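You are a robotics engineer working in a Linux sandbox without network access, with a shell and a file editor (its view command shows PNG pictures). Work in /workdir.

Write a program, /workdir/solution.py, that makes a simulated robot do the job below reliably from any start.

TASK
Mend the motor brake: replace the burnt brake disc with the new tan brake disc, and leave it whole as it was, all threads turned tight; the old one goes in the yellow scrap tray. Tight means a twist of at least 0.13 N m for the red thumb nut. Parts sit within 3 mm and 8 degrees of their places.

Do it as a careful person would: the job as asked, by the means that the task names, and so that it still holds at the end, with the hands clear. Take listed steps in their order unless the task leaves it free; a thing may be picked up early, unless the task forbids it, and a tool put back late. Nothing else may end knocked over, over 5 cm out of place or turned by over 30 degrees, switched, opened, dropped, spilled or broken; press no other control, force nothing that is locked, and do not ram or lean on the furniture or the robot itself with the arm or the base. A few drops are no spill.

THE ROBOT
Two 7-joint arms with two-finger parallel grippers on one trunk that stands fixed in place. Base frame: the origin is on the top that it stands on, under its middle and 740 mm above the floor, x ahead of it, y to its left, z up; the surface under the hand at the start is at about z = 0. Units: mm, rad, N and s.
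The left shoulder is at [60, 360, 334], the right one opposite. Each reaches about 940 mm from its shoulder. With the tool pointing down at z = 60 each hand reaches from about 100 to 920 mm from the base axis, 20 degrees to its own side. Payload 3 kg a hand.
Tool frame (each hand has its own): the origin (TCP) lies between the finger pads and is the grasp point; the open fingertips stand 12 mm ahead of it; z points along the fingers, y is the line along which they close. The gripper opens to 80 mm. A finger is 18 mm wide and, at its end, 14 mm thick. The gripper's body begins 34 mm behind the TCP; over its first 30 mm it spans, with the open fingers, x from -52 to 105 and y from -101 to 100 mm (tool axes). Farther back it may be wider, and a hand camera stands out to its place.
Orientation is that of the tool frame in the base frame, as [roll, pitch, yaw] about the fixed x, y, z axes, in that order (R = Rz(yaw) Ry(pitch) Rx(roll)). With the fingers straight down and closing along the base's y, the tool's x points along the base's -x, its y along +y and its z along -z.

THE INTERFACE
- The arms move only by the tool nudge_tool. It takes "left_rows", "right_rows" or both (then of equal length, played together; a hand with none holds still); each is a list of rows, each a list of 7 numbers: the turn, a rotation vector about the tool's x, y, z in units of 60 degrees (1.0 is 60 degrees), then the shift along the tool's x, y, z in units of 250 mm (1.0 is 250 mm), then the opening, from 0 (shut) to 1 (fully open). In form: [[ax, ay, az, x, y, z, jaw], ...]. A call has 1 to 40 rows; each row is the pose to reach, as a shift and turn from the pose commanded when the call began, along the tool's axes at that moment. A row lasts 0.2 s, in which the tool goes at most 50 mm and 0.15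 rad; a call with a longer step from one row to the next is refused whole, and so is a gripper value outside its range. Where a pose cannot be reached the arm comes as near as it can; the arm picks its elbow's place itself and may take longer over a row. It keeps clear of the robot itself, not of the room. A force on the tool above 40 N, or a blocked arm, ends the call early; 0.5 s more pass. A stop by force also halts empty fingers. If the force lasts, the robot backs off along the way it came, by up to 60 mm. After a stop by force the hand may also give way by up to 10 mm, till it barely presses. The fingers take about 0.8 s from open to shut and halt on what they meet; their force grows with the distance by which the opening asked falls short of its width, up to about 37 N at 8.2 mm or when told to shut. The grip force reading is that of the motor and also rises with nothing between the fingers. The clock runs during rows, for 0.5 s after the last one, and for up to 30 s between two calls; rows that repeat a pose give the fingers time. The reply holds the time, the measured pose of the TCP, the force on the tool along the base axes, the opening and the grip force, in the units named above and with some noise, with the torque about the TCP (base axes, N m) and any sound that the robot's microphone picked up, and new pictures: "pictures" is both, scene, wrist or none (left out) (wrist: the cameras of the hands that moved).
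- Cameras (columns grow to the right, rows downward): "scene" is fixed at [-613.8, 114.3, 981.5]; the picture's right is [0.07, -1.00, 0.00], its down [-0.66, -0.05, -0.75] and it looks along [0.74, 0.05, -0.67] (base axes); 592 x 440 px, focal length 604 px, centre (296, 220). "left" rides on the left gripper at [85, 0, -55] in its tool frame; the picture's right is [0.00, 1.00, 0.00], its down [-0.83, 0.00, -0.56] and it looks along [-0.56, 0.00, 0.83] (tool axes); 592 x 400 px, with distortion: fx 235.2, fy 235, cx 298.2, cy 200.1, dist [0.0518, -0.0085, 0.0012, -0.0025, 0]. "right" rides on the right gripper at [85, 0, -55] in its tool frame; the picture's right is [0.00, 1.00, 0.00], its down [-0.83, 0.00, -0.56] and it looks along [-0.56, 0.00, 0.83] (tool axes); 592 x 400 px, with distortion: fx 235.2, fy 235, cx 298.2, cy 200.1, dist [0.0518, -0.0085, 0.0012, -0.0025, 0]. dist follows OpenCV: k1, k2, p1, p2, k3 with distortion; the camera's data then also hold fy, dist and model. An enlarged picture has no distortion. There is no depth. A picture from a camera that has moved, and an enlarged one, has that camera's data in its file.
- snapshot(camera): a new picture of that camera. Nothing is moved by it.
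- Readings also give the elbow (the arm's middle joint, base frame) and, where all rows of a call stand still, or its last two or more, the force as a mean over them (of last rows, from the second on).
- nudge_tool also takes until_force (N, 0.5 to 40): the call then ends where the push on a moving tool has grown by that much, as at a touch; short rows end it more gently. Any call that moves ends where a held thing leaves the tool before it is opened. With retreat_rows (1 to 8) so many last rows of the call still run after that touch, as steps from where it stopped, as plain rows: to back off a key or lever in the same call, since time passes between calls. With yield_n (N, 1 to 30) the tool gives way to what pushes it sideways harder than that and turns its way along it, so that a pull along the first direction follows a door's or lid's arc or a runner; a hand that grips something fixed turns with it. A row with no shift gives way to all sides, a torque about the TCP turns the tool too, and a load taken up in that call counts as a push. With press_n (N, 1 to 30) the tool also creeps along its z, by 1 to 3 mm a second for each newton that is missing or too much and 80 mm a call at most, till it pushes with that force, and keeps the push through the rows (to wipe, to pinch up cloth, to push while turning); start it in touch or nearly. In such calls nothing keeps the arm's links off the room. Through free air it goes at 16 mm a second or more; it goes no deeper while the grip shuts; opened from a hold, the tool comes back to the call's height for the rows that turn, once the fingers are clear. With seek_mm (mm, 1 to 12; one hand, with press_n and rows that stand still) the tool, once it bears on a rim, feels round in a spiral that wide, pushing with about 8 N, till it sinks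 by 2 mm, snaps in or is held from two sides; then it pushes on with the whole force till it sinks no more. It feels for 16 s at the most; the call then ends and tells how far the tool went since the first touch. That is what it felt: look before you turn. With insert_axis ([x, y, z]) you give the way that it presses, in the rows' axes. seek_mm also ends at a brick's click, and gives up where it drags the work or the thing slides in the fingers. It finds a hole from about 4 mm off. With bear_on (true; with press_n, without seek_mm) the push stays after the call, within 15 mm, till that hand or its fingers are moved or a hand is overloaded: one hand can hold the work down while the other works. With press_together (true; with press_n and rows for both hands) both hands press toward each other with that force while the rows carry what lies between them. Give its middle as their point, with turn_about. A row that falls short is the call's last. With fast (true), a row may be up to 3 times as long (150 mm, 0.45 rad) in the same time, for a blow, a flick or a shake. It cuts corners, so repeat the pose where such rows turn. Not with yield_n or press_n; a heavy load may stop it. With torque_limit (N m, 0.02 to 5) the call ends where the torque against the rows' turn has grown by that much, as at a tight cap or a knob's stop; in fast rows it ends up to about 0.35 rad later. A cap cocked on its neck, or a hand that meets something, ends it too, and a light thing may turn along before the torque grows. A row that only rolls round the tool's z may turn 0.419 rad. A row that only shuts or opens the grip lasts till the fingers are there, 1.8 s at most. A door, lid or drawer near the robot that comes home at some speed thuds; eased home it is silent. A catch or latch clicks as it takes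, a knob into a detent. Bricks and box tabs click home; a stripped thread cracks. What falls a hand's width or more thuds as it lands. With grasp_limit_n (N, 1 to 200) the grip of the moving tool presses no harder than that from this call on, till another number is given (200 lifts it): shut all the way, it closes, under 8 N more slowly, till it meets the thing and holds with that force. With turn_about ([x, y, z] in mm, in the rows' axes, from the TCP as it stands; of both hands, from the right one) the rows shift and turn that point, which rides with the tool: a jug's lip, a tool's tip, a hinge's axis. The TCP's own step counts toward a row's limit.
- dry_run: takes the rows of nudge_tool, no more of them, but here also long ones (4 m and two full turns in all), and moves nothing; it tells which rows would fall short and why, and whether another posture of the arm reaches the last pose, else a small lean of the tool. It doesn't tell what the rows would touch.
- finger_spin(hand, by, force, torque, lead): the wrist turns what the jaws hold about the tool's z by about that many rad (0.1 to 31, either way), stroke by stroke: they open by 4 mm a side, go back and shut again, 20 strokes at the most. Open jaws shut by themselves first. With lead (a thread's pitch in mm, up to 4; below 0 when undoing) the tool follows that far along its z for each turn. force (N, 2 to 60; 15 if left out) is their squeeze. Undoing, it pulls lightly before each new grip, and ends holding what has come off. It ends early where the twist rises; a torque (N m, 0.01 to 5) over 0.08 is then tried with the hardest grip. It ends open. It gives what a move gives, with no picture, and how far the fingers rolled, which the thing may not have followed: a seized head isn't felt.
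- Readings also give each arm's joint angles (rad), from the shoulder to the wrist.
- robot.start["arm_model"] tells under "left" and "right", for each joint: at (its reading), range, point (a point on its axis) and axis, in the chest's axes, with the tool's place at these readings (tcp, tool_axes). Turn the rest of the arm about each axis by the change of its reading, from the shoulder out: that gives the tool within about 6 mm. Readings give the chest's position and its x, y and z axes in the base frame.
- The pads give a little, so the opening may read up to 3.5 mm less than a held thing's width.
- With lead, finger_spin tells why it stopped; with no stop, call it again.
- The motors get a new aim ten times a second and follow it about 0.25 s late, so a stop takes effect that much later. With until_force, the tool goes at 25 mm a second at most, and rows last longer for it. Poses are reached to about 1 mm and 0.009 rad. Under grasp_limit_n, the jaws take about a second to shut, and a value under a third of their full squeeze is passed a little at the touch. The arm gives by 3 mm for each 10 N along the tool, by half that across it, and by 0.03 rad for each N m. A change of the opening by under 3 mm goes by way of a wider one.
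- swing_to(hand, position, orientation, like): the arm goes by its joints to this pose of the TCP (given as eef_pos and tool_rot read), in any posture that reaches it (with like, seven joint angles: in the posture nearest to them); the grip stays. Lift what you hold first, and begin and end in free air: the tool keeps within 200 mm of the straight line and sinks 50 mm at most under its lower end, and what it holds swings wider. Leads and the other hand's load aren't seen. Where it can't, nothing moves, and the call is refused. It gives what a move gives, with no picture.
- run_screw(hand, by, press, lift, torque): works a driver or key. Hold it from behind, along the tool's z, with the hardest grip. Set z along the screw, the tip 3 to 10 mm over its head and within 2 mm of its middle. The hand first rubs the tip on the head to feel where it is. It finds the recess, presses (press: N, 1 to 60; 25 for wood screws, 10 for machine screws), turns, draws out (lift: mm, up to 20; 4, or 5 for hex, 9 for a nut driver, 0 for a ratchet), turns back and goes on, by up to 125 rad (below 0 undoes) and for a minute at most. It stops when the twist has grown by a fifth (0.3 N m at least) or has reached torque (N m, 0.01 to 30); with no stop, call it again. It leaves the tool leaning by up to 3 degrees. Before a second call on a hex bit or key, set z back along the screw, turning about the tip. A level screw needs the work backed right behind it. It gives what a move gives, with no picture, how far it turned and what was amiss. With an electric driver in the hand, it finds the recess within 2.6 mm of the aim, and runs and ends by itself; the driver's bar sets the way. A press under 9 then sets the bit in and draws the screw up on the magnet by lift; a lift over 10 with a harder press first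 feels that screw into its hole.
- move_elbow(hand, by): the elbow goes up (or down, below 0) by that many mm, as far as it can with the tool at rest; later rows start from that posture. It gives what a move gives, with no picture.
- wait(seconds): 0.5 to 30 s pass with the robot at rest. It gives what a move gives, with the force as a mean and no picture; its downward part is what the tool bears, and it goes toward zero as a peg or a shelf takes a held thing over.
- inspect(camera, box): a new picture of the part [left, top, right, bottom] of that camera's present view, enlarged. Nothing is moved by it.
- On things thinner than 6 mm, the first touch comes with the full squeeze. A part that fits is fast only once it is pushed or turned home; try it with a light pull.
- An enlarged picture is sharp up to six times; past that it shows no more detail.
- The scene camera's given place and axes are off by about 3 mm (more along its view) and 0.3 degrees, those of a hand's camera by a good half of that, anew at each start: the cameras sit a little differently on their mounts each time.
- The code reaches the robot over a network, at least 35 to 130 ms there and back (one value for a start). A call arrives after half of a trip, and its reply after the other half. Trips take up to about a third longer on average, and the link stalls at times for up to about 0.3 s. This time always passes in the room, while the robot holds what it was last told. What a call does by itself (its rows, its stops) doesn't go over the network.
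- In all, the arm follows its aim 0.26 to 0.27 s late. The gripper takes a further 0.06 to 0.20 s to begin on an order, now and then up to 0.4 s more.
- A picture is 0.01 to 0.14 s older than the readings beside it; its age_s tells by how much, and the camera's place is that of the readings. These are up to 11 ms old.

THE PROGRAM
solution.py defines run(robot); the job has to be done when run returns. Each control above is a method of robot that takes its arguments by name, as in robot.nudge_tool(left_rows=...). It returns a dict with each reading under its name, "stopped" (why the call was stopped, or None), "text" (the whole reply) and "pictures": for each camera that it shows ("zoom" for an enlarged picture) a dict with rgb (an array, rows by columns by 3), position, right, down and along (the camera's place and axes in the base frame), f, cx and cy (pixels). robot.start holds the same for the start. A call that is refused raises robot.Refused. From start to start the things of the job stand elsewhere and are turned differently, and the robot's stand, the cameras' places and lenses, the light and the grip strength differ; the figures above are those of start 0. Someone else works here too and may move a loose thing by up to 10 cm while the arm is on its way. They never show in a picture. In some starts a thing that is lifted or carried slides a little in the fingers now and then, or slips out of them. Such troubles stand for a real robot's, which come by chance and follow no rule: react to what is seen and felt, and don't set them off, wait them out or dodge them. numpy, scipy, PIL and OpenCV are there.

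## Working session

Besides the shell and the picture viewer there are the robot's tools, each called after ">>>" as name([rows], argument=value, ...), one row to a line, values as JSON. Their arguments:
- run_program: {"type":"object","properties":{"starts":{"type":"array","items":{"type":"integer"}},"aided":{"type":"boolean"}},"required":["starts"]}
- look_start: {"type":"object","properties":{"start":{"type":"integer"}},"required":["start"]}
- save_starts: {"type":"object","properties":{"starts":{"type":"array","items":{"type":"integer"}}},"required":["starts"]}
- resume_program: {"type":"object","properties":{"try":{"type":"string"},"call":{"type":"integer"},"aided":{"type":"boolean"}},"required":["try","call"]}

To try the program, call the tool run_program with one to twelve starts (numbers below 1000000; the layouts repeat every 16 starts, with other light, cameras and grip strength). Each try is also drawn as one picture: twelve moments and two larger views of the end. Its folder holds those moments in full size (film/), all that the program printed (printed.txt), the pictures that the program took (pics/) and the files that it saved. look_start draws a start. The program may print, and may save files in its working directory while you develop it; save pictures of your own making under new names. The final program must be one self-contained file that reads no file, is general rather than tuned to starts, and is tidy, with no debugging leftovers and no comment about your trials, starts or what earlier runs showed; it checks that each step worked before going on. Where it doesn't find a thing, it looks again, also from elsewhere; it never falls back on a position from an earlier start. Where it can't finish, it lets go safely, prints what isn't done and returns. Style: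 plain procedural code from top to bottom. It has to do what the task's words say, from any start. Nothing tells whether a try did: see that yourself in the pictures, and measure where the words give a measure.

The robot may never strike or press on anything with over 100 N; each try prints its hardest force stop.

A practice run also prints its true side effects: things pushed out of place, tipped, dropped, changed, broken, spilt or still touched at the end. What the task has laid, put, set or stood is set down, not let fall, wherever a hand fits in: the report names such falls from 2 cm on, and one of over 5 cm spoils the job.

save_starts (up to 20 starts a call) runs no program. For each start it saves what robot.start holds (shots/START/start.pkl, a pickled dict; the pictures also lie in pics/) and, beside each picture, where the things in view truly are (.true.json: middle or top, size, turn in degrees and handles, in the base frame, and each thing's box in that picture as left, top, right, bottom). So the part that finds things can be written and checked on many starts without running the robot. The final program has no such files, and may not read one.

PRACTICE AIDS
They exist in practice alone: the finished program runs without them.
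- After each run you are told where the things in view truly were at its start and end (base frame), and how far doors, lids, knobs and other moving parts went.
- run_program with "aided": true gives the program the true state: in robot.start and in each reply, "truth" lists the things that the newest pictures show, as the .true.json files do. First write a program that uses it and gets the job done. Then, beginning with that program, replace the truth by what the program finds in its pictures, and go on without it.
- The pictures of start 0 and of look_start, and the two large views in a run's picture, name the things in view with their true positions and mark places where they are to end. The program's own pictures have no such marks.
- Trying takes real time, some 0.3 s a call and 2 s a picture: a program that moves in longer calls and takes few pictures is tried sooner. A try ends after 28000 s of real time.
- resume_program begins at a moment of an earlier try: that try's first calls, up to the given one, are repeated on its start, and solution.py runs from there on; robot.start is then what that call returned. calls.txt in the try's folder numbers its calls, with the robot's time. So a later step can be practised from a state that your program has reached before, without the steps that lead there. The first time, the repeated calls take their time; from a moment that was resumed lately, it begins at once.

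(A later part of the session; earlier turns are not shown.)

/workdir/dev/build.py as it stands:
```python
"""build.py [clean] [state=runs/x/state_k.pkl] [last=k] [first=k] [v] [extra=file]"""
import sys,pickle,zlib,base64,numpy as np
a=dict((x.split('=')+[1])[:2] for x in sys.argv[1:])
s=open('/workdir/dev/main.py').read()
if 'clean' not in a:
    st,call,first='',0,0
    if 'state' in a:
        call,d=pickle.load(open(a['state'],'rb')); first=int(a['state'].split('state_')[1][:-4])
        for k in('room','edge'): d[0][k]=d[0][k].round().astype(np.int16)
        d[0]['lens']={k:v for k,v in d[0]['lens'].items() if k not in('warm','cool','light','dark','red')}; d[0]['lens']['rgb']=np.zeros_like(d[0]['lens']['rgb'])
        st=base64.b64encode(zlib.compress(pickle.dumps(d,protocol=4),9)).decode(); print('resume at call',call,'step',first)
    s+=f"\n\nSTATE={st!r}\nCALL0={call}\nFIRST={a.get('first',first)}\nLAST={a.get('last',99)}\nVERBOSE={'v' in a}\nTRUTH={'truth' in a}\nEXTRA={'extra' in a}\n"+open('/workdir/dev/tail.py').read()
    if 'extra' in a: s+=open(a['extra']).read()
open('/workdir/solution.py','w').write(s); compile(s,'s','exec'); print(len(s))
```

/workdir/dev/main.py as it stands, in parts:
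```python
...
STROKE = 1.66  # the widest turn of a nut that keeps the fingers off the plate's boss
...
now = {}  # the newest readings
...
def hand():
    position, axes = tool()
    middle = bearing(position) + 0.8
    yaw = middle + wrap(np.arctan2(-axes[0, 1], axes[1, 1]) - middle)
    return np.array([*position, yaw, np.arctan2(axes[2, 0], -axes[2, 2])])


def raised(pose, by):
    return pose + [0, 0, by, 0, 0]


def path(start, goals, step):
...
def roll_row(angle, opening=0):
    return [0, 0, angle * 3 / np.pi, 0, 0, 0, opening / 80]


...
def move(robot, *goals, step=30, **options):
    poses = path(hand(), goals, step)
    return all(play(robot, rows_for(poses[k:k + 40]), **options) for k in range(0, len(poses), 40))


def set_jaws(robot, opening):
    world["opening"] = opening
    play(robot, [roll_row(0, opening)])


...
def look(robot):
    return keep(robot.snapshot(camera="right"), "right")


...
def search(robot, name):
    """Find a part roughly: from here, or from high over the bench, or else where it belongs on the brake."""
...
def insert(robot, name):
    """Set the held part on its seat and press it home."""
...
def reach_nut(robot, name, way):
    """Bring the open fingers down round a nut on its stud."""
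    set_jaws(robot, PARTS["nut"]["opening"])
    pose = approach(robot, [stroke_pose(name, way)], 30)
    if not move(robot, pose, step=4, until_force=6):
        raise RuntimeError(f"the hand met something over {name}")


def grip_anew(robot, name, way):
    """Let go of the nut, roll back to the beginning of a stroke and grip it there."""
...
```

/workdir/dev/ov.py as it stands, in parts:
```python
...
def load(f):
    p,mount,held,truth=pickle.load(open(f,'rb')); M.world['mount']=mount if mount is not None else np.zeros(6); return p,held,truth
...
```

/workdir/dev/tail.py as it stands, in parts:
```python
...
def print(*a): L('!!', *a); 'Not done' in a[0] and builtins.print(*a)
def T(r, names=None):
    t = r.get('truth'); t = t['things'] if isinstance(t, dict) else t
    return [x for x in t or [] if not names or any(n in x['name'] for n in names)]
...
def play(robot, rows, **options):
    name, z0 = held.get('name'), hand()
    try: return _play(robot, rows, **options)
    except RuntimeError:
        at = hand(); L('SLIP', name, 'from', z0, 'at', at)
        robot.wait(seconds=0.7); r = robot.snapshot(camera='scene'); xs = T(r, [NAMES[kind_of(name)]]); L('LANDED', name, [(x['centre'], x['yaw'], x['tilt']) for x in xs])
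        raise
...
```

```bash
cd /workdir; for s in 2 10 11 12; do echo "#### $s"; grep -E "stopped" runs/027_start$s/log.txt | sed -E 's/^ *[0-9]+ [0-9.]+ > [0-9]+ //; s/row [0-9]+/row N/; s/\[.*//' | sort | uniq -c; done; cat runs/027_start2/printed.txt | head -20; ls runs/027_start2/film | head -20
```

```text
#### 2
      3 {'press_n': 10, 'seek_mm': 4} stopped in row N it sank and bears again, or is held from tw 
      2 {'torque_limit': 0.1} stopped in row N the torque grew by the amount asked; the c 
      1 {'torque_limit': 0.1} stopped in row N the torque grew by the amount asked; the co 
      7 {'until_force': 3} stopped in row N touch was asked; the commanded pose now lie 
      1 {'until_force': 4} stopped in row N the force on the tool passed its limit at 
      6 {'until_force': 4} stopped in row N touch was asked; the commanded pose now li 
      4 {'until_force': 4} stopped in row N touch was asked; the commanded pose now lie 
#### 10
      2 {'press_n': 10, 'seek_mm': 4} stopped in row N it sank and bears again, or is held from tw 
      3 {'torque_limit': 0.1} stopped in row N the torque grew by the amount asked; the c 
      7 {'until_force': 3} stopped in row N touch was asked; the commanded pose now lie 
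      2 {'until_force': 4} stopped in row N the force on the tool passed its limit at 
      7 {'until_force': 4} stopped in row N touch was asked; the commanded pose now li 
      2 {'until_force': 4} stopped in row N touch was asked; the commanded pose now lie 
#### 11
      3 {'press_n': 10, 'seek_mm': 4} stopped in row N it sank and bears again, or is held from tw 
      3 {'torque_limit': 0.1} stopped in row N the torque grew by the amount asked; the c 
      7 {'until_force': 3} stopped in row N touch was asked; the commanded pose now lie 
      1 {'until_force': 4} stopped in row N the force on the tool passed its limit at 
      1 {'until_force': 4} stopped in row N the held thing left the tool; the commanded 
      8 {'until_force': 4} stopped in row N touch was asked; the commanded pose now li 
      3 {'until_force': 4} stopped in row N touch was asked; the commanded pose now lie 
      1 {} stopped in row N the held thing left the tool; the commande {'heard': 'thud'} 
#### 12
      3 {'press_n': 10, 'seek_mm': 4} stopped in row N it sank and bears again, or is held from tw 
      3 {'torque_limit': 0.1} stopped in row N the torque grew by the amount asked; the c 
      7 {'until_force': 3} stopped in row N touch was asked; the commanded pose now lie 
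      1 {'until_force': 4} stopped in row N the force on the tool passed its limit at 
      7 {'until_force': 4} stopped in row N touch was asked; the commanded pose now li 
      2 {'until_force': 4} stopped in row N touch was asked; the commanded pose now lie 
Not done: tighten nut 1
00_0s.png
01_50s.png
02_95s.png
03_166s.png
04_283s.png
05_457s.png
06_710s.png
07_932s.png
08_1148s.png
09_1340s.png
10_1648s.png
11_2018s.png
```

```bash
cd /workdir; for s in 2 10 11 12; do echo "#### $s"; grep -B2 -A2 -E "passed its limit" runs/027_start$s/log.txt | cut -c1-200; done
```

```text
#### 2
 423 927.3 > 2 {} [245.3, 175.5, 135.4] F [-0.1, -0.2, 0.6] T 0.0 [-162.0] w 27.0
 424 928.4 > 1 {} [245.2, 175.6, 135.5] F [-0.7, 0.5, -0.9] T 0.02 [-162.0] w 0.3
 425 929.5 > 10 {'until_force': 4} stopped in row 10 the force on the tool passed its limit at [245.8, 173.8, 117.2] F [-0.2, 0.4, 0.0] T -0.04 [-162.0] w 0.3
 426 932.0 > 1 {} [246.1, 173.8, 142.6] F [-0.2, 0.0, 0.0] T -0.02 [-162.0] w 0.3
 426 932.8 feel_height ('nut 3', (0.2))
#### 10
 316 622.6 > 2 {} [258.3, 81.3, 136.7] F [0.5, 0.7, 0.3] T 0.03 [-170.0] w 27.0
 317 623.6 > 1 {} [258.3, 81.4, 136.6] F [-0.2, 0.2, -0.3] T -0.01 [-170.0] w 0.2
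 318 624.7 > 10 {'until_force': 4} stopped in row 10 the force on the tool passed its limit at [256.9, 81.7, 117.8] F [-1.1, 0.8, -0.6] T 0.01 [-170.0] w 0.2
 319 627.1 > 1 {} [257.4, 81.4, 142.2] F [-0.4, 0.0, 0.3] T 0.02 [-170.0] w 0.2
 319 627.9 feel_height ('nut 1', (0.8))
--
 363 741.4 > 2 {} [235.3, 164.7, 136.0] F [0.7, 0.4, -0.4] T -0.01 [-96.0] w 26.3
 364 742.3 > 1 {} [235.4, 164.8, 136.0] F [0.1, -0.9, -0.3] T -0.02 [-96.0] w 0.0
 365 743.5 > 10 {'until_force': 4} stopped in row 10 the force on the tool passed its limit at [236.1, 164.7, 117.4] F [-2.0, 0.7, 0.7] T 0.01 [-96.0] w 2.9
 366 746.0 > 1 {} [235.9, 164.6, 142.0] F [0.0, 0.3, -0.1] T 0.01 [-96.0] w 0.0
 366 746.7 feel_height ('nut 2', (0.4))
#### 11
 359 680.8 > 2 {} [256.7, 82.0, 136.9] F [-0.1, -0.1, 0.4] T 0.02 [-176.0] w 27.0
 360 681.8 > 1 {} [256.6, 82.7, 136.9] F [0.9, 0.0, 0.3] T -0.01 [-176.0] w 0.0
 361 682.8 > 10 {'until_force': 4} stopped in row 10 the force on the tool passed its limit at [255.7, 82.8, 117.2] F [0.9, -0.1, 0.8] T -0.03 [-176.0] w 0.0
 362 685.2 > 1 {} [255.2, 83.4, 142.7] F [-0.3, 0.4, -0.5] T -0.02 [-176.0] w 0.0
 362 686.0 feel_height ('nut 1', (0.2))
#### 12
 425 901.1 > 2 {} [175.2, 103.0, 136.4] F [0.9, -0.4, -0.6] T 0.02 [159.0] w 27.5
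 426 902.1 > 1 {} [174.7, 103.0, 136.5] F [0.0, 0.0, -0.7] T 0.01 [159.0] w 0.0
 427 903.2 > 10 {'until_force': 4} stopped in row 10 the force on the tool passed its limit at [175.5, 103.7, 117.4] F [-0.4, 0.9, -0.8] T -0.01 [159.0] w 0.0
 428 905.7 > 1 {} [175.5, 104.0, 142.5] F [-0.5, 0.0, -0.6] T -0.04 [159.0] w 0.0
 428 906.5 feel_height ('nut 3', (0.4))
```

```bash
cd /workdir; cat > /tmp/err.py <<'E'
import re,glob,numpy as np
rows=[]
for f in glob.glob('runs/027_start*/log.txt'):
    L=open(f).read().split('\n')
    for i,l in enumerate(L):
        m=re.search(r'approach \(\(\[([^\]]*)\]',l)
        if m and ' > ' in L[i-1] and ' > ' in L[i+1] and 'stopped' not in L[i+1] and 'until_force' in L[i+1]:
            t=np.array([float(x) for x in m[1].split(',')])
            g=lambda s: np.array([float(x) for x in re.search(r'\[([-\d., ]*)\] F',s)[1].split(',')])
            rows.append([*(g(L[i-1])-t[:3])[:2],*(g(L[i+1])-t[:3])[:2]])
r=np.array(rows); r=r[np.abs(r).max(1)<6]; print(len(r), r.std(0), np.corrcoef(r.T).round(2)); print(np.percentile(np.hypot(r[:,2],r[:,3]),[50,90,99,100]))
E
python3 /tmp/err.py
```

```text
155 [1.06475644 0.97374132 0.93043817 0.79138877] [[ 1.    0.15 -0.47 -0.16]
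 [ 0.15  1.    0.02 -0.53]
 [-0.47  0.02  1.    0.04]
 [-0.16 -0.53  0.04  1.  ]]
[0.93005376 1.99782694 2.87952083 3.06106191]
```

```bash
cd /workdir; sed -n '/===== 11 fit/,$p' runs/027_start15/log.txt | grep -v " dry " | cut -c1-210 | head -70; grep -c " dry " runs/027_start15/log.txt;  grep " dry " runs/027_start15/log.txt | cut -c12-140 | sort | uniq -c | sort -rn | head
```

```text
 232 457.2 ===== 11 fit the new disc real 610 wall 267
 233 457.2 > 1 {} [132.6, -72.6, 123.0] F [0.4, -0.4, -1.4] T -0.02 [] w 38.4
 253 458.1 > 10 {} [161.5, 172.0, 145.9] F [-0.5, 0.5, 0.2] T 0.01 [] w 38.4
 254 463.9 > 4 {} [170.2, 197.4, 79.8] F [-0.8, -0.8, 0.6] T -0.01 [] w 38.4
 254 465.3 approach (([167.27, 199.18, 21.99, 1.9 , 0.12]), 'q', ([ 0.8, 0.6, 0.6, 2. , -0.6, 0.8, -0.1]), '')
 255 465.3 true [('disc', [167.0, 199.0, 10.0], -157.0, 0)]
 255 465.3 fit_outline (([166.78, 198.93, 0. ]), ([0., 0., 0.]), (0.46))
 258 465.3 > 10 {} [247.1, 51.9, 270.6] F [0.2, -0.4, 0.8] T -0.02 [] w 38.4
 259 468.3 > 9 {} [328.3, -88.4, 427.7] F [0.5, 0.8, -0.3] T -0.01 [] w 38.4
 259 470.6 approach (([327.24, -91.95, 426.61, 0.8 , 0.6 ]), 'q', ([ 0.3, -0.2, 0.4, 2. , 0. , 1.9, -0.1]), '')
 262 470.6 > 10 {} [410.8, 105.3, 403.5] F [0.2, 0.6, -0.1] T 0.0 [] w 38.4
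 262 473.4 approach (([409.9 , 105.19, 406.61, 0.7 , 0.6 ]), 'q', ([ 0.6, 0.6, 0.5, 1.1, -0.1, 2.1, 0.3]), '')
 265 473.4 > 7 {} [265.9, 113.7, 428.2] F [0.0, -0.4, -0.4] T 0.02 [] w 38.4
 265 475.5 approach (([264.17, 116.44, 426.61, 1.2 , 0.6 ]), 'q', ([ 0.6, 0.3, 0.6, 1.4, -0.1, 2.1, 0.1]), '')
 268 475.5 > 6 {} [192.7, 177.4, 407.1] F [-0.3, -0.5, 0.5] T -0.01 [] w 38.4
 268 477.4 approach (([193.56, 173.15, 406.61, 1.35, 0.6 ]), 'q', ([ 0.8, 0.5, 0.7, 1.2, -0.2, 2.1, 0.2]), '')
 269 477.4 search [222.34 117.31 78. -0.78]
 271 477.4 > 10 {} [219.0, 114.6, 158.2] F [-0.4, 0.0, -0.2] T 0.01 [] w 38.4
 272 480.5 > 1 {} [223.2, 117.4, 159.0] F [-0.5, -0.2, -0.5] T -0.01 [] w 38.4
 272 481.3 approach (([222.34, 117.31, 99. , 1.41, 0. ]), 'q', ([ 0.5, 0.2, 0.7, 2.4, -0.2, 0.6, -0. ]), '')
 273 481.3 > 16 {'until_force': 4} [223.1, 118.6, 99.6] F [-0.1, 0.1, 0.6] T 0.02 [] w 38.4
 274 485.1 > 1 {} [223.2, 118.6, 99.5] F [-0.8, 0.3, -0.4] T -0.11 [] w 16.8
 274 486.3 !! fit the new disc: the fingers did not close on the disc
 275 486.3 > 1 {} [223.2, 118.6, 99.5] F [0.4, -0.2, 0.7] T 0.01 [] w 26.9
 276 487.4 > 6 {} [224.1, 117.7, 260.4] F [0.0, 0.3, 0.1] T -0.03 [] w 26.9
 277 489.2 > 1 {} [224.1, 117.8, 260.2] F [0.2, -0.4, -0.2] T -0.01 [] w 37.7
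 280 490.2 > 10 {} [318.1, -69.7, 409.9] F [0.2, -0.3, -0.2] T -0.03 [] w 37.7
 281 493.0 > 2 {} [328.9, -92.9, 427.1] F [-0.3, 0.1, -0.1] T 0.01 [] w 37.7
 281 494.0 approach (([327.24, -91.95, 426.61, 0.8 , 0.6 ]), 'q', ([ 0.3, -0.2, 0.5, 2. , 0. , 1.9, -0.1]), '')
 284 494.0 > 10 {} [409.8, 104.2, 404.5] F [0.2, 0.0, -0.4] T 0.02 [] w 37.7
 284 496.8 approach (([409.9 , 105.19, 406.61, 0.7 , 0.6 ]), 'q', ([ 0.5, 0.6, 0.5, 1.1, -0.1, 2.1, 0.4]), '')
 287 496.8 > 7 {} [261.1, 118.9, 426.9] F [-0.7, 0.1, 0.6] T 0.01 [] w 37.7
 287 498.9 approach (([264.17, 116.44, 426.61, 1.2 , 0.6 ]), 'q', ([ 0.6, 0.4, 0.7, 1.4, -0.2, 2.1, 0.1]), '')
 290 498.9 > 5 {} [194.0, 173.0, 407.3] F [0.0, 0.3, 0.0] T -0.04 [] w 37.7
 290 500.6 approach (([193.56, 173.15, 406.61, 1.35, 0.6 ]), 'q', ([ 0.8, 0.5, 0.8, 1.3, -0.2, 2.1, 0.2]), '')
 291 500.6 search [167.5 198.5 0. 0. ]
 313 500.6 > 10 {} [174.7, 195.5, 139.8] F [-0.2, -0.6, 0.1] T 0.02 [] w 37.7
 314 507.0 > 3 {} [164.6, 199.7, 83.1] F [0.6, -0.2, -0.3] T -0.01 [] w 37.7
 315 508.1 elbow [212.1, -163.1, 545.0] -> [118.2, -140.8, 568.0] tcp [ 0. 0.1 -0.5]
 315 509.8 approach (([167.27, 199.18, 21.99, 1.9 , 0.12]), 'q', ([ 1.3, 0.5, 0.1, 2.1, -0.2, 0.7, -0.4]), '')
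 316 509.8 true [('disc', [167.0, 199.0, 10.0], -157.0, 0)]
 316 509.8 fit_outline (([166.33, 198.7 , 0. ]), ([0., 0., 0.]), (0.54))
 319 509.8 > 10 {} [253.1, 35.4, 284.2] F [-0.7, -0.4, -0.2] T 0.03 [] w 37.7
 320 512.7 > 8 {} [328.9, -91.3, 426.6] F [-1.0, -0.2, 0.0] T 0.05 [] w 37.7
 320 514.9 approach (([327.24, -91.95, 426.61, 0.8 , 0.6 ]), 'q', ([ 0.9, -0.2, -0.1, 2. , -0. , 1.9, 0. ]), '')
 323 514.9 > 10 {} [411.1, 104.7, 405.6] F [0.2, 0.0, 0.8] T 0.0 [] w 37.7
 323 517.6 approach (([409.9 , 105.19, 406.61, 0.7 , 0.6 ]), 'q', ([ 1. , 0.6, -0.1, 1.1, 0.2, 2.1, 0.2]), '')
 326 517.6 > 7 {} [263.6, 116.9, 428.7] F [-0.5, -0.4, 0.3] T -0.02 [] w 37.7
 326 519.8 approach (([264.17, 116.44, 426.61, 1.2 , 0.6 ]), 'q', ([ 1.2, 0.3, 0. , 1.4, -0. , 2. , -0. ]), '')
 329 519.8 > 6 {} [193.3, 172.8, 406.3] F [0.5, 0.3, -0.1] T 0.02 [] w 37.7
 329 521.7 approach (([193.56, 173.15, 406.61, 1.35, 0.6 ]), 'q', ([ 1.3, 0.4, 0.1, 1.3, -0. , 2.1, 0. ]), '')
 330 521.7 search [222.34 117.31 78. -0.78]
 332 521.7 > 10 {} [225.6, 113.8, 158.5] F [-0.2, -0.5, 0.0] T 0.0 [] w 37.7
 333 524.9 > 1 {} [221.9, 118.4, 158.2] F [-0.1, 0.0, 0.3] T 0.01 [] w 37.7
 333 525.6 approach (([222.34, 117.31, 99. , 1.33, 0. ]), 'q', ([ 1.2, 0.2, 0. , 2.4, 0. , 0.6, -0.1]), '')
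 334 525.6 > 15 {'until_force': 4} [220.7, 118.1, 100.2] F [-0.4, 0.1, 0.3] T 0.03 [] w 37.7
 335 529.2 > 1 {} [222.7, 117.5, 100.4] F [5.7, -1.8, 0.7] T -0.08 [] w 16.4
 335 530.2 !! fit the new disc: the fingers did not close on the disc
 336 530.2 > 1 {} [222.8, 117.5, 100.4] F [0.2, -0.3, 0.0] T -0.01 [] w 26.3
 337 531.6 > 6 {} [221.4, 120.6, 260.8] F [-0.6, 0.4, -0.4] T 0.0 [] w 26.3
 338 533.4 > 1 {} [221.6, 120.8, 260.3] F [-0.4, -0.4, -0.5] T -0.01 [] w 38.4
 341 534.4 > 10 {} [315.9, -72.9, 410.8] F [-0.7, 0.3, 0.5] T 0.01 [] w 38.4
 342 537.2 > 2 {} [327.0, -91.2, 425.8] F [-0.3, -0.2, -0.4] T 0.0 [] w 38.4
 342 538.2 approach (([327.24, -91.95, 426.61, 0.8 , 0.6 ]), 'q', ([ 0.9, -0.2, -0.1, 2. , -0. , 1.9, 0. ]), '')
 345 538.2 > 10 {} [409.5, 104.2, 406.2] F [-0.5, -0.5, 0.0] T 0.03 [] w 38.4
 345 541.0 approach (([409.9 , 105.19, 406.61, 0.7 , 0.6 ]), 'q', ([ 1. , 0.6, -0.2, 1.1, 0.2, 2.1, 0.2]), '')
 348 541.0 > 7 {} [264.3, 116.4, 428.2] F [0.3, -0.3, -0.7] T -0.02 [] w 38.4
 348 543.1 approach (([264.17, 116.44, 426.61, 1.2 , 0.6 ]), 'q', ([ 1.2, 0.3, 0. , 1.4, -0. , 2.1, -0. ]), '')
 351 543.1 > 6 {} [194.4, 177.3, 405.6] F [0.3, 0.2, 0.6] T 0.0 [] w 38.4
 351 545.1 approach (([193.56, 173.15, 406.61, 1.35, 0.6 ]), 'q', ([ 1.3, 0.4, 0.1, 1.2, -0. , 2.1, -0. ]), '')
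150
     11 dry row 5, 6, 7, 8, 9, 10, 11, 12, 13, 14, 15, 16, 17, 18, 19, 20 (row 5: the arm would meet th
      4 dry row 16, 17, 18, 19, 20, 21, 22, 23, 24, 25, 26 (row 16: the arm would meet the other arm; s
      4 dry row 11, 12, 13, 14, 15, 16, 17, 18, 19, 20 (row 11: the arm would meet the other arm; short
      4 dry row 10, 11, 12, 13, 14, 15, 16, 17, 18, 19 (row 10: the arm would meet the other arm; short
      3 dry row 6, 7, 8, 9, 10, 11, 12 (row 6: the arm would meet the other arm; short by 25.0 mm and 0
      3 dry row 5, 6, 7, 8, 9, 10, 11, 12, 13 (row 5: the arm would meet the other arm; short by 17.0 m
      3 dry row 4, 5, 6, 7, 8, 9, 10, 11, 12, 13, 14, 15 (row 4: the arm would meet the other arm; shor
      3 dry row 4, 5, 6, 7, 8, 9, 10, 11, 12, 13 (row 4: the arm would meet the other arm; short by 10.
      3 dry row 15, 16, 17, 18, 19, 20 (row 15: the arm would meet the other arm; short by 4.0 mm and 0
      3 dry row 11, 12, 13, 14, 15, 16, 17, 18, 19, 20, 21 (row 11: the arm would meet the other arm; s
```

```bash
cd /workdir; cat dev/ov.py | head -50; python3 dev/ov.py 2 runs/027_start15/pic_0255.pkl runs/027_start15/pic_0316.pkl runs/027_start15/pic_0269.pkl runs/027_start15/pic_0291.pkl
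```

```text
"""offline helpers: M = main module; load(pkl); overlay"""
import sys,pickle,importlib.util,numpy as np,cv2
from PIL import Image
spec=importlib.util.spec_from_file_location('M','/workdir/dev/main.py'); M=importlib.util.module_from_spec(spec); spec.loader.exec_module(M)
np.set_printoptions(precision=2,suppress=True,linewidth=200)
def load(f):
    p,mount,held,truth=pickle.load(open(f,'rb')); M.world['mount']=mount if mount is not None else np.zeros(6); return p,held,truth
def state(f):
    n,d=pickle.load(open(f,'rb'))
    for a,b in zip((M.world,M.solids,M.places,M.seats,M.held),d): a.clear(); a.update(b)
    return n
def overlay(p,outline=(),origin=None,axes=None,k=2,span=0.9):
    im=cv2.resize(p['rgb'],None,fx=k,fy=k,interpolation=cv2.INTER_CUBIC)
    for c in outline:
        pts=M.silhouette(c,origin,axes,M.camera_frame(p)[0])[0]; px=M.project(p,pts)
        e,ac,sh,fo=M.find_edges(p,c,origin,axes,span)
        for a,b,s,f in zip(px,e,sh,fo):
            if s: cv2.circle(im,tuple(int(v) for v in (a+.5)*k),2,(255,0,255),-1)
            if f: cv2.circle(im,tuple(int(v) for v in (b+.5)*k),1,(0,255,0),-1)
    return im
def sheet(ims,cols,out='/workdir/pics/m.png'):
    h=max(i.shape[0] for i in ims); w=max(i.shape[1] for i in ims); rows=(len(ims)+cols-1)//cols
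    W=np.zeros((h*rows,w*cols,3),np.uint8)
    for i,im in enumerate(ims): W[h*(i//cols):h*(i//cols)+im.shape[0],w*(i%cols):w*(i%cols)+im.shape[1]]=im
    Image.fromarray(W).save(out)
if __name__=='__main__':
    cols=int(sys.argv[1]); ims=[]
    for f in sys.argv[2:]:
        im=load(f)[0]['rgb'].copy(); cv2.putText(im,f.split('/')[-2][-12:]+' '+f[-8:-4],(4,14),0,.5,(255,0,255),1); ims.append(im)
    sheet(ims,cols)
```

View /workdir/pics/m.png

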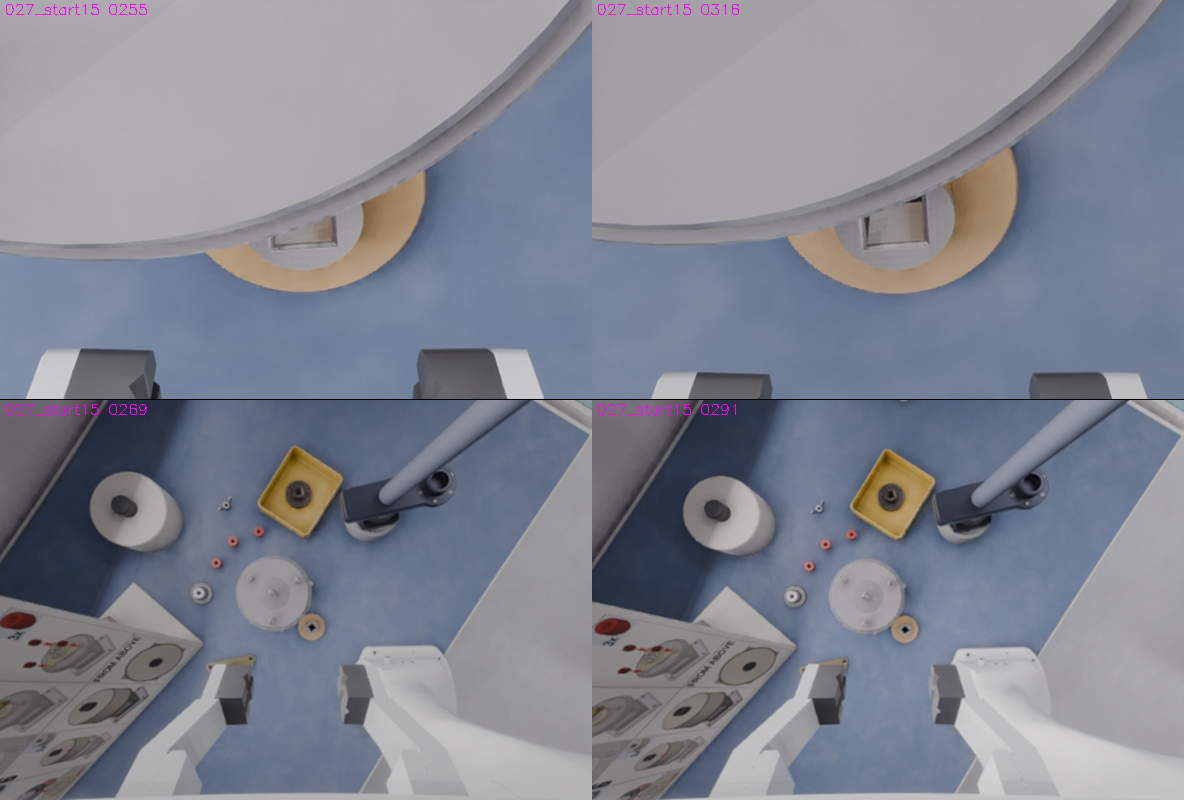

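```bash
cd /workdir; sed -n '/===== 10 put/,$p' runs/027_start3/log.txt | grep -v " dry " | cut -c1-230 | head -48
```

```text
 230 495.4 ===== 10 put the burnt disc in the tray real 650 wall 243
 231 495.4 > 1 {} [255.7, 174.2, 178.7] F [1.3, -1.3, -0.3] T -0.02 [] w 38.5
 233 496.9 > 5 {} [221.8, 117.9, 162.2] F [0.4, -0.2, -0.6] T -0.03 [] w 38.5
 233 498.8 approach (([222.78, 118.12, 100.8 , 1.06, 0.24]), 'q', ([ 1.1, 0.2, 0.2, 2.2, -0. , 0.9, 0.2]), '')
 234 498.8 > 16 {'until_force': 4} [222.7, 119.3, 100.1] F [0.7, 0.0, 2.3] T -0.01 [] w 38.5
 235 502.7 > 1 {} [223.7, 119.0, 100.0] F [2.6, -2.2, 3.6] T -0.02 [] w 25.3
 235 504.0 grasp ('burnt disc', ([-2.68, 0. , 22. ]), 25.3, 40.2, [2.6, -2.2, 3.6])
 237 504.0 > 10 {} [142.0, -48.7, 158.6] F [0.4, -0.5, -1.1] T 0.02 [] w 25.3
 238 506.9 > 2 {} [132.5, -72.7, 149.5] F [-0.3, -0.3, -0.5] T 0.01 [] w 25.3
 238 508.0 approach (([132.28, -71.96, 26. , 1.85, 0.24]), 'q', ([ 1.2, -0.3, 0.2, 2.9, -0.1, 0.7, -0.4]), ('HELD', 'burnt disc', ([-0.2, 0.2, -3. ]), 0, 25.3))
 239 508.0 locate_tray [115.75 -48.25]
 241 508.0 > 10 {} [120.8, -51.5, 154.0] F [0.2, 0.6, -0.9] T -0.02 [] w 25.3
 242 511.2 > 3 {} [118.5, -46.2, 150.6] F [-0.1, 0.6, -1.5] T -0.03 [] w 25.3
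 242 512.5 approach (([118.04, -46.92, 26. , 0.53, 0.24]), 'q', ([ 1.1, -0.2, 0.3, 2.9, 0.4, 0.7, 0.5]), ('HELD', 'burnt disc', ([-0.1, 0.5, -3.1]), 0, 25.3))
 243 512.5 locate_tray [152.38 -49.88]
 245 512.5 > 8 {} [152.8, -46.2, 150.1] F [-0.3, -0.1, -1.5] T 0.01 [] w 25.3
 245 515.4 approach (([153.12, -47.34, 26. , 1.28, 0.24]), 'q', ([ 1. , -0.2, 0.3, 2.8, 0.1, 0.8, -0. ]), ('HELD', 'burnt disc', ([-0.2, -0.3, -2.6]), 1, 25.3))
 246 515.4 locate_tray [153.43 -37.67]
 248 515.4 > 4 {} [154.8, -35.8, 151.8] F [-0.8, 0.5, -0.8] T -0.02 [] w 25.3
 248 517.5 approach (([154.79, -35.4 , 26. , 1.03, 0.24]), 'q', ([ 1. , -0.2, 0.2, 2.8, 0.1, 0.8, 0.1]), ('HELD', 'burnt disc', ([-0.3, 0.1, -2.3]), 0, 25.3))
 249 517.5 locate_tray [162.11 -32.28]
 249 517.5 !! put the burnt disc in the tray: the burnt disc is not in the tray
 251 517.5 > 4 {} [162.3, -30.0, 150.2] F [0.1, -0.5, -1.2] T 0.0 [] w 25.3
 251 519.7 approach (([162.89, -29.75, 26. , 1.27, 0.24]), 'q', ([ 1. , -0.1, 0.3, 2.7, 0. , 0.8, -0. ]), ('HELD', 'burnt disc', ([ 0.5, 0.6, -2.7]), 0, 25.3))
 252 519.7 locate_tray [159.78 -32.66]
 253 519.7 > 6 {} [163.5, -29.7, 60.5] F [-0.8, -0.1, -0.2] T 0.0 [] w 25.3
 254 521.8 > 6 {'until_force': 4} stopped in row 3 touch was asked; the commanded pose now lie [163.3, -29.7, 54.1] F [-0.6, 0.6, -0.1] T -0.01 [] w 25.3
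 254 523.1 lower (False_, (28.100151197247957))
 256 523.1 > 4 {} [159.3, -32.2, 151.8] F [-0.2, 0.2, -1.6] T -0.01 [] w 25.3
 256 525.1 approach (([160.55, -30.13, 26. , 1.28, 0.24]), 'q', ([ 1. , -0.2, 0.3, 2.7, 0.1, 0.8, -0. ]), ('HELD', 'burnt disc', ([ 0.5, 0.7, -2.3]), 2, 25.3))
 257 525.1 locate_tray [158.5 -31. ]
 258 525.1 > 7 {} [164.6, -28.1, 61.0] F [-0.3, -0.2, -1.4] T -0.01 [] w 25.3
 259 527.4 > 6 {'until_force': 4} stopped in row 3 touch was asked; the commanded pose now lie [163.2, -28.1, 53.8] F [0.5, -0.2, 0.4] T -0.01 [] w 25.3
 259 528.7 lower (False_, (27.800151197247953))
 261 528.7 > 6 {} [157.0, -30.2, 152.9] F [0.6, -0.2, -2.2] T -0.01 [] w 25.3
 261 531.1 approach (([159.47, -28.54, 26. , 1.2 , 0.24]), 'q', ([ 1. , -0.2, 0.3, 2.7, 0.1, 0.8, 0. ]), ('HELD', 'burnt disc', ([ 0. , 0.6, -2.4]), 4, 25.3))
 262 531.1 locate_tray [160.46 -28.81]
 263 531.1 > 7 {} [161.1, -27.8, 60.9] F [-0.8, 1.1, -1.1] T 0.03 [] w 25.3
 264 533.4 > 6 {'until_force': 4} stopped in row 4 touch was asked; the commanded pose now lie [160.5, -28.0, 52.4] F [0.0, -0.1, -0.7] T 0.02 [] w 25.3
 264 534.8 lower (False_, (26.400151197247954))
 266 534.8 > 6 {} [160.0, -26.8, 154.1] F [-0.2, -0.5, -1.0] T 0.0 [] w 25.3
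 266 537.2 approach (([161.22, -26.27, 26. , 1.28, 0.24]), 'q', ([ 0.9, -0.1, 0.4, 2.7, 0.1, 0.8, -0.1]), ('HELD', 'burnt disc', ([ 0.8, 1.3, -2.6]), 8, 25.3))
 267 537.2 locate_tray [162.42 -24.19]
 268 537.2 > 7 {} [162.5, -26.5, 60.1] F [0.4, 0.1, 0.1] T 0.0 [] w 25.3
 269 539.4 > 6 {'until_force': 4} stopped in row 4 touch was asked; the commanded pose now lie [161.5, -26.4, 53.2] F [0.9, -0.3, 0.6] T -0.03 [] w 25.3
 269 540.8 lower (False_, (27.20015119724796))
 269 540.8 !! put the burnt disc in the tray: the burnt disc is not in the tray
 271 540.8 > 6 {} [159.8, -19.2, 151.1] F [-0.9, -0.5, -1.2] T -0.01 [] w 25.3
```

```bash
cd /workdir; sed -n '/===== 2 take/,$p' runs/027_start4/log.txt | grep -v " dry " | cut -c1-200 | head -32; grep " dry " runs/027_start4/log.txt | head -3; ls runs/027_start3/*.pkl | grep pic | tail -22 | tr '\n' ' '; ls runs/027_start4/*.pkl | grep pic | tr '\n' ' '
```

```text
 15 14.4 ===== 2 take off the cover real 21 wall 282
 16 14.4 > 1 {} [193.8, 171.1, 407.3] F [-0.8, -0.6, -0.4] T 0.03 [] w 60.0
 18 17.0 > 10 {} [293.9, 181.3, 201.4] F [-0.1, -0.3, -0.2] T 0.01 [] w 60.0
 18 19.7 approach (([294.5 , 179.67, 144. , 1.33, 0. ]), 'q', ([ 0.8, 0.3, 0.4, 2. , -0.1, 0.8, -0.1]), '')
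 19 19.7 true [('cover', [293.0, 187.0, 112.0], -135.0, 0)]
 19 19.7 fit_outline (([295.78, 187.4 , 66.23]), ([0., 0., 0.]), (0.87))
 21 19.7 > 1 {} [295.6, 187.0, 204.1] F [-0.2, 0.1, -0.2] T -0.02 [] w 60.0
 21 20.8 approach (([295.78, 187.4 , 144. , 1.33, 0. ]), 'q', ([ 0.8, 0.3, 0.4, 2. , -0.1, 0.8, -0.1]), '')
 22 20.8 true [('cover', [293.0, 187.0, 112.0], -135.0, 0)]
 22 20.8 fit_outline (([296.11, 187.32, 66.23]), ([0., 0., 0.]), (0.88))
 23 20.8 > 16 {'until_force': 4} [297.0, 187.5, 145.1] F [0.2, 0.3, 0.0] T -0.02 [] w 60.0
 24 24.7 > 1 {} [294.4, 187.9, 145.1] F [-4.5, 1.7, 0.5] T -0.09 [] w 33.1
 24 26.4 grasp ('cover', ([ 0.53, -0. , 73.1 ]), 33.1, 38.9, [-4.5, 1.7, 0.5])
 26 26.4 > 10 {} stopped in row 7 the held thing left the tool; the commanded {'heard': 'pop'} [324.0, 127.3, 228.7] F [0.0, 0.0, 0.1] T -0.01 [] w 0.1
 26 28.4 SLIP cover from [294.4 187.9 145.1 1.34 -0.01] at [324. 127.3 228.7 1.33 -0.01]
 28 28.4 LANDED cover [([294.0, 188.0, 113.0], -131.0, 0)]
 28 28.4 !! take off the cover: the cover slipped out of the fingers
 29 28.4 > 1 {} [323.3, 127.7, 228.4] F [-0.9, 0.1, -0.3] T -0.05 [] w 10.0
 30 30.7 > 2 {} [323.1, 128.5, 261.1] F [0.6, -0.4, 1.0] T 0.0 [] w 10.0
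 31 31.6 > 1 {} [323.0, 128.6, 260.9] F [1.2, -0.2, 0.0] T 0.01 [] w 60.0
 32 33.0 search [238.71 472.65 0.  0. ]
 112 33.0 !! take off the cover: the hand cannot get there
 113 33.0 > 1 {} [323.0, 128.6, 260.9] F [0.5, 1.2, 0.2] T 0.05 [] w 69.7
 114 40.8 > 1 {} [323.1, 127.3, 259.8] F [0.0, -0.4, -0.1] T 0.01 [] w 69.7
 115 41.6 > 1 {} [323.0, 128.0, 259.9] F [-1.0, 0.2, -0.7] T -0.01 [] w 59.7
 195 42.6 !! take off the cover: the hand cannot get there
 196 42.6 > 1 {} [323.0, 128.0, 259.9] F [-0.3, -0.8, 0.9] T 0.0 [] w 69.4
 197 50.2 > 1 {} [323.0, 128.0, 259.9] F [0.6, -0.2, -0.2] T -0.01 [] w 69.4
 198 50.9 > 1 {} [322.8, 128.2, 260.0] F [-0.2, -0.2, 0.6] T 0.01 [] w 59.6
 278 51.9 !! take off the cover: the hand cannot get there
 279 51.9 > 1 {} [322.9, 128.1, 260.0] F [0.0, 0.5, 0.1] T -0.03 [] w 69.9
 280 59.2 > 1 {} [322.9, 128.1, 260.0] F [-0.4, 0.1, 0.2] T -0.01 [] w 69.9
 33 33.0 dry row 8, 9, 10, 11, 12, 13, 14 (row 8: the arm would meet the other arm; short by 30.0 mm and
 34 33.0 dry row 14, 15, 16, 17, 18, 19 (row 14: the arm would meet the other arm; short by 24.0 mm and 
 35 33.0 dry row 8, 9, 10, 11, 12, 13, 14 (row 8: the arm would meet the other arm; short by 11.0 mm and
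runs/027_start3/pic_0227.pkl runs/027_start3/pic_0230.pkl runs/027_start3/pic_0239.pkl runs/027_start3/pic_0243.pkl runs/027_start3/pic_0246.pkl runs/027_start3/pic_0249.pkl runs/027_start3/pic_0252.pkl runs/027_start3/pic_0257.pkl runs/027_start3/pic_0262.pkl runs/027_start3/pic_0267.pkl runs/027_start3/pic_0272.pkl runs/027_start3/pic_0275.pkl runs/027_start3/pic_0279.pkl runs/027_start3/pic_0282.pkl runs/027_start3/pic_0285.pkl runs/027_start3/pic_0290.pkl runs/027_start3/pic_0293.pkl runs/027_start3/pic_0297.pkl runs/027_start3/pic_0300.pkl runs/027_start3/pic_0303.pkl runs/027_start3/pic_0308.pkl runs/027_start3/pic_0313.pkl runs/027_start4/pic_0000.pkl runs/027_start4/pic_0006.pkl runs/027_start4/pic_0009.pkl runs/027_start4/pic_0012.pkl runs/027_start4/pic_0015.pkl runs/027_start4/pic_0019.pkl runs/027_start4/pic_0022.pkl runs/027_start4/pic_0032.pkl 
```

```bash
cd /workdir; python3 dev/ov.py 3 runs/027_start3/pic_0239.pkl runs/027_start3/pic_0243.pkl runs/027_start3/pic_0246.pkl runs/027_start3/pic_0252.pkl runs/027_start3/pic_0313.pkl runs/027_start4/pic_0032.pkl; python3 - <<'E'
import sys; sys.path.insert(0,'dev')
from ov import *
for f in ['0012','0239','0243','0313']:
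    p,h,t=load(f'runs/027_start3/pic_{f}.pkl'); print(f,[(x['name'],x.get('centre') or x.get('top'),x.get('yaw')) for x in t if 'tray' in x['name']])
E
```

```text
0012 []
0239 [('yellow scrap tray', [131.0, -74.0, 15.0], -135.0)]
0243 [('yellow scrap tray', [131.0, -74.0, 15.0], -135.0)]
0313 [('yellow scrap tray', [131.0, -74.0, 15.0], -135.0)]
```

View /workdir/pics/m.png

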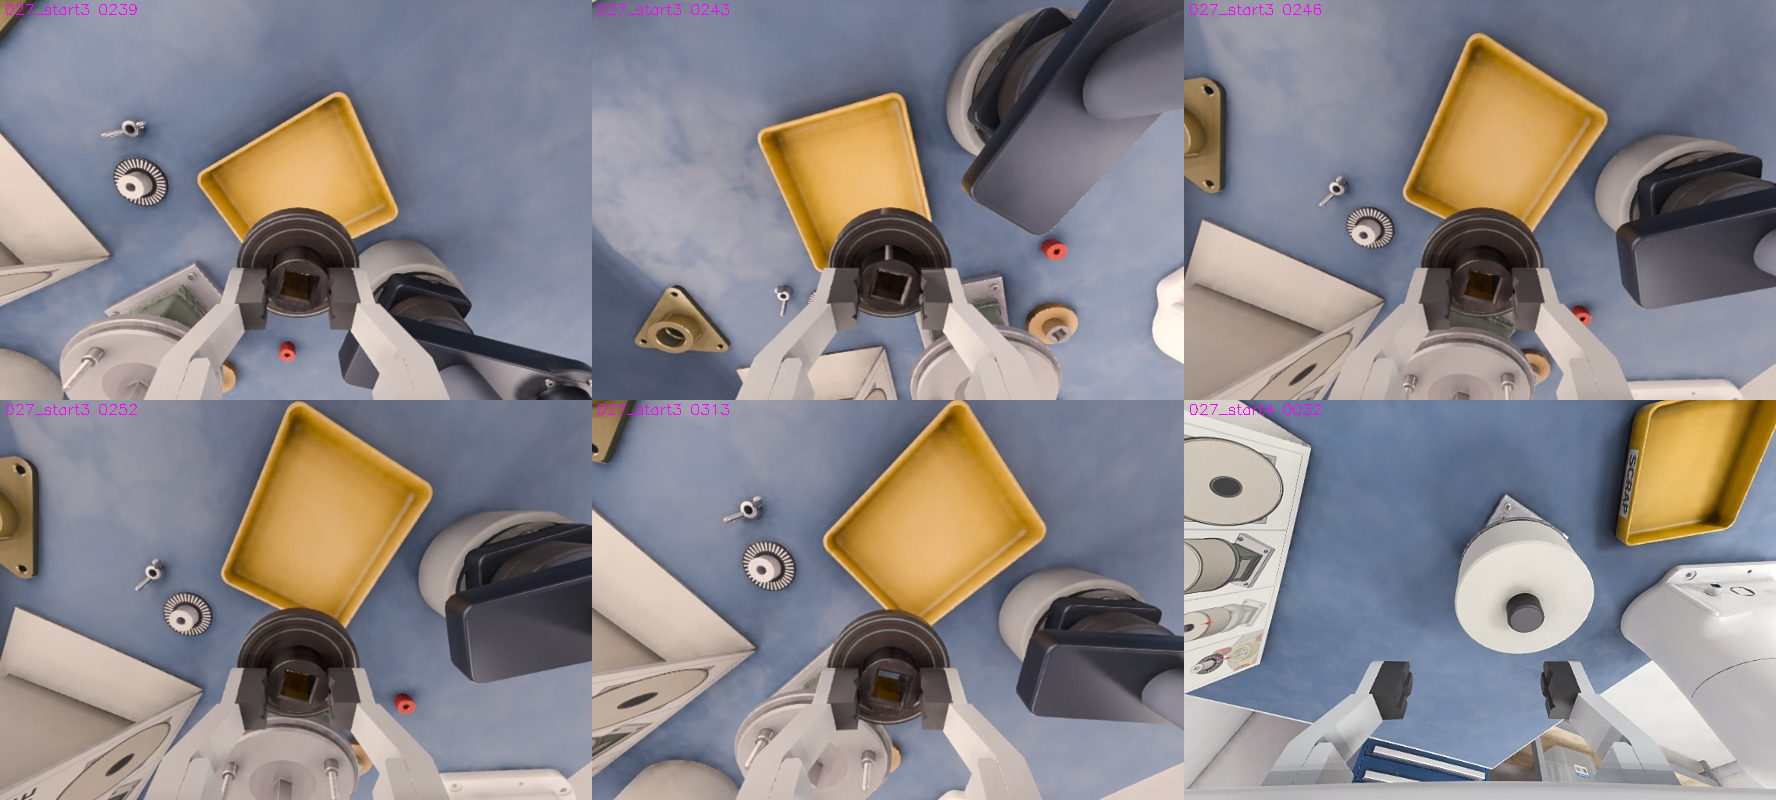

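```bash
cd /workdir; cat > /tmp/x.py <<'E'

def extra(robot):
    def ny():
        return [x['yaw'] for x in T(now, ['thumb']) if np.linalg.norm(np.subtract(x['centre'][:2], now['right_eef_pos'][:2])) < 5], [x['centre'][2] for x in T(now, ['thumb']) if np.linalg.norm(np.subtract(x['centre'][:2], now['right_eef_pos'][:2])) < 5]
    for name, n, limits in (('nut 1', 34, (.13, .13, .2, .2, .25, .25, .3, .3)), ('nut 2', 12, (.13, .2, .2, .25, .25, .3)), ('nut 3', 22, (.22, .22, .22, .5, .22))):
        reach_nut(robot, name, 1); look(robot)
        for lim in limits:
            grip_anew(robot, name, 1); y0, n0 = hand()[3], ny()
            ok = play(robot, [roll_row(STROKE * k / n) for k in range(1, n + 1)], torque_limit=lim)
            L(name, n, lim, 'ran through' if ok else 'STOP', 'hand', round(np.degrees(y0 - hand()[3])), n0, ny(), now['right_wrist_torque'], now['right_grip_force'])
            if lim == .13: L(now['text'][:600])
        set_jaws(robot, 27); move(robot, raised(hand(), 30))
E
python3 dev/build.py state=runs/027_start2/state_16.pkl extra=/tmp/x.py
```

```text
resume at call 426 step 16
102887
```

>>> resume_program(try="027_start2", call=426, aided=true)

```text
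start 2: the program ran to its end; ended at 1107 s after 113 calls; force stops 1, the hardest at 40 N; side effects: none; picture: runs/028_start2/film.png
truly, at the start (base frame, mm): tan brake disc middle [177.0, 133.0, 10.0], turned 14.0 degrees; brake cover middle [293.0, 187.0, 112.0], turned -135.0 degrees; brk scrap top [202.0, -4.0, 4.0], turned -135.0 degrees; leaflet middle [589.0, 151.0, 133.0], turned -129.0 degrees
truly, at the end (base frame, mm): tan brake disc middle [294.0, 188.0, 87.0], turned 45.0 degrees; pressure plate middle [302.0, 179.0, 94.0], turned -135.0 degrees; red thumb nut middle [328.0, 153.0, 98.0], turned 147.0 degrees; red thumb nut middle [306.0, 235.0, 98.0], turned -163.0 degrees; red thumb nut middle [246.0, 175.0, 98.0], turned 116.0 degrees; code wheel middle [330.0, 55.0, 9.0], turned -40.0 degrees; brake cover middle [402.0, -119.0, 40.0], turned -137.0 degrees; burnt brake disc middle [205.0, -4.0, 13.0], turned -124.0 degrees; brk scrap top [202.0, -4.0, 4.0], turned -135.0 degrees; yellow scrap tray middle [202.0, -4.0, 15.0], turned -135.0 degrees; wing nut middle [356.0, -16.0, 10.0], turned -147.0 degrees; leaflet middle [589.0, 151.0, 133.0], turned -129.0 degrees
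```

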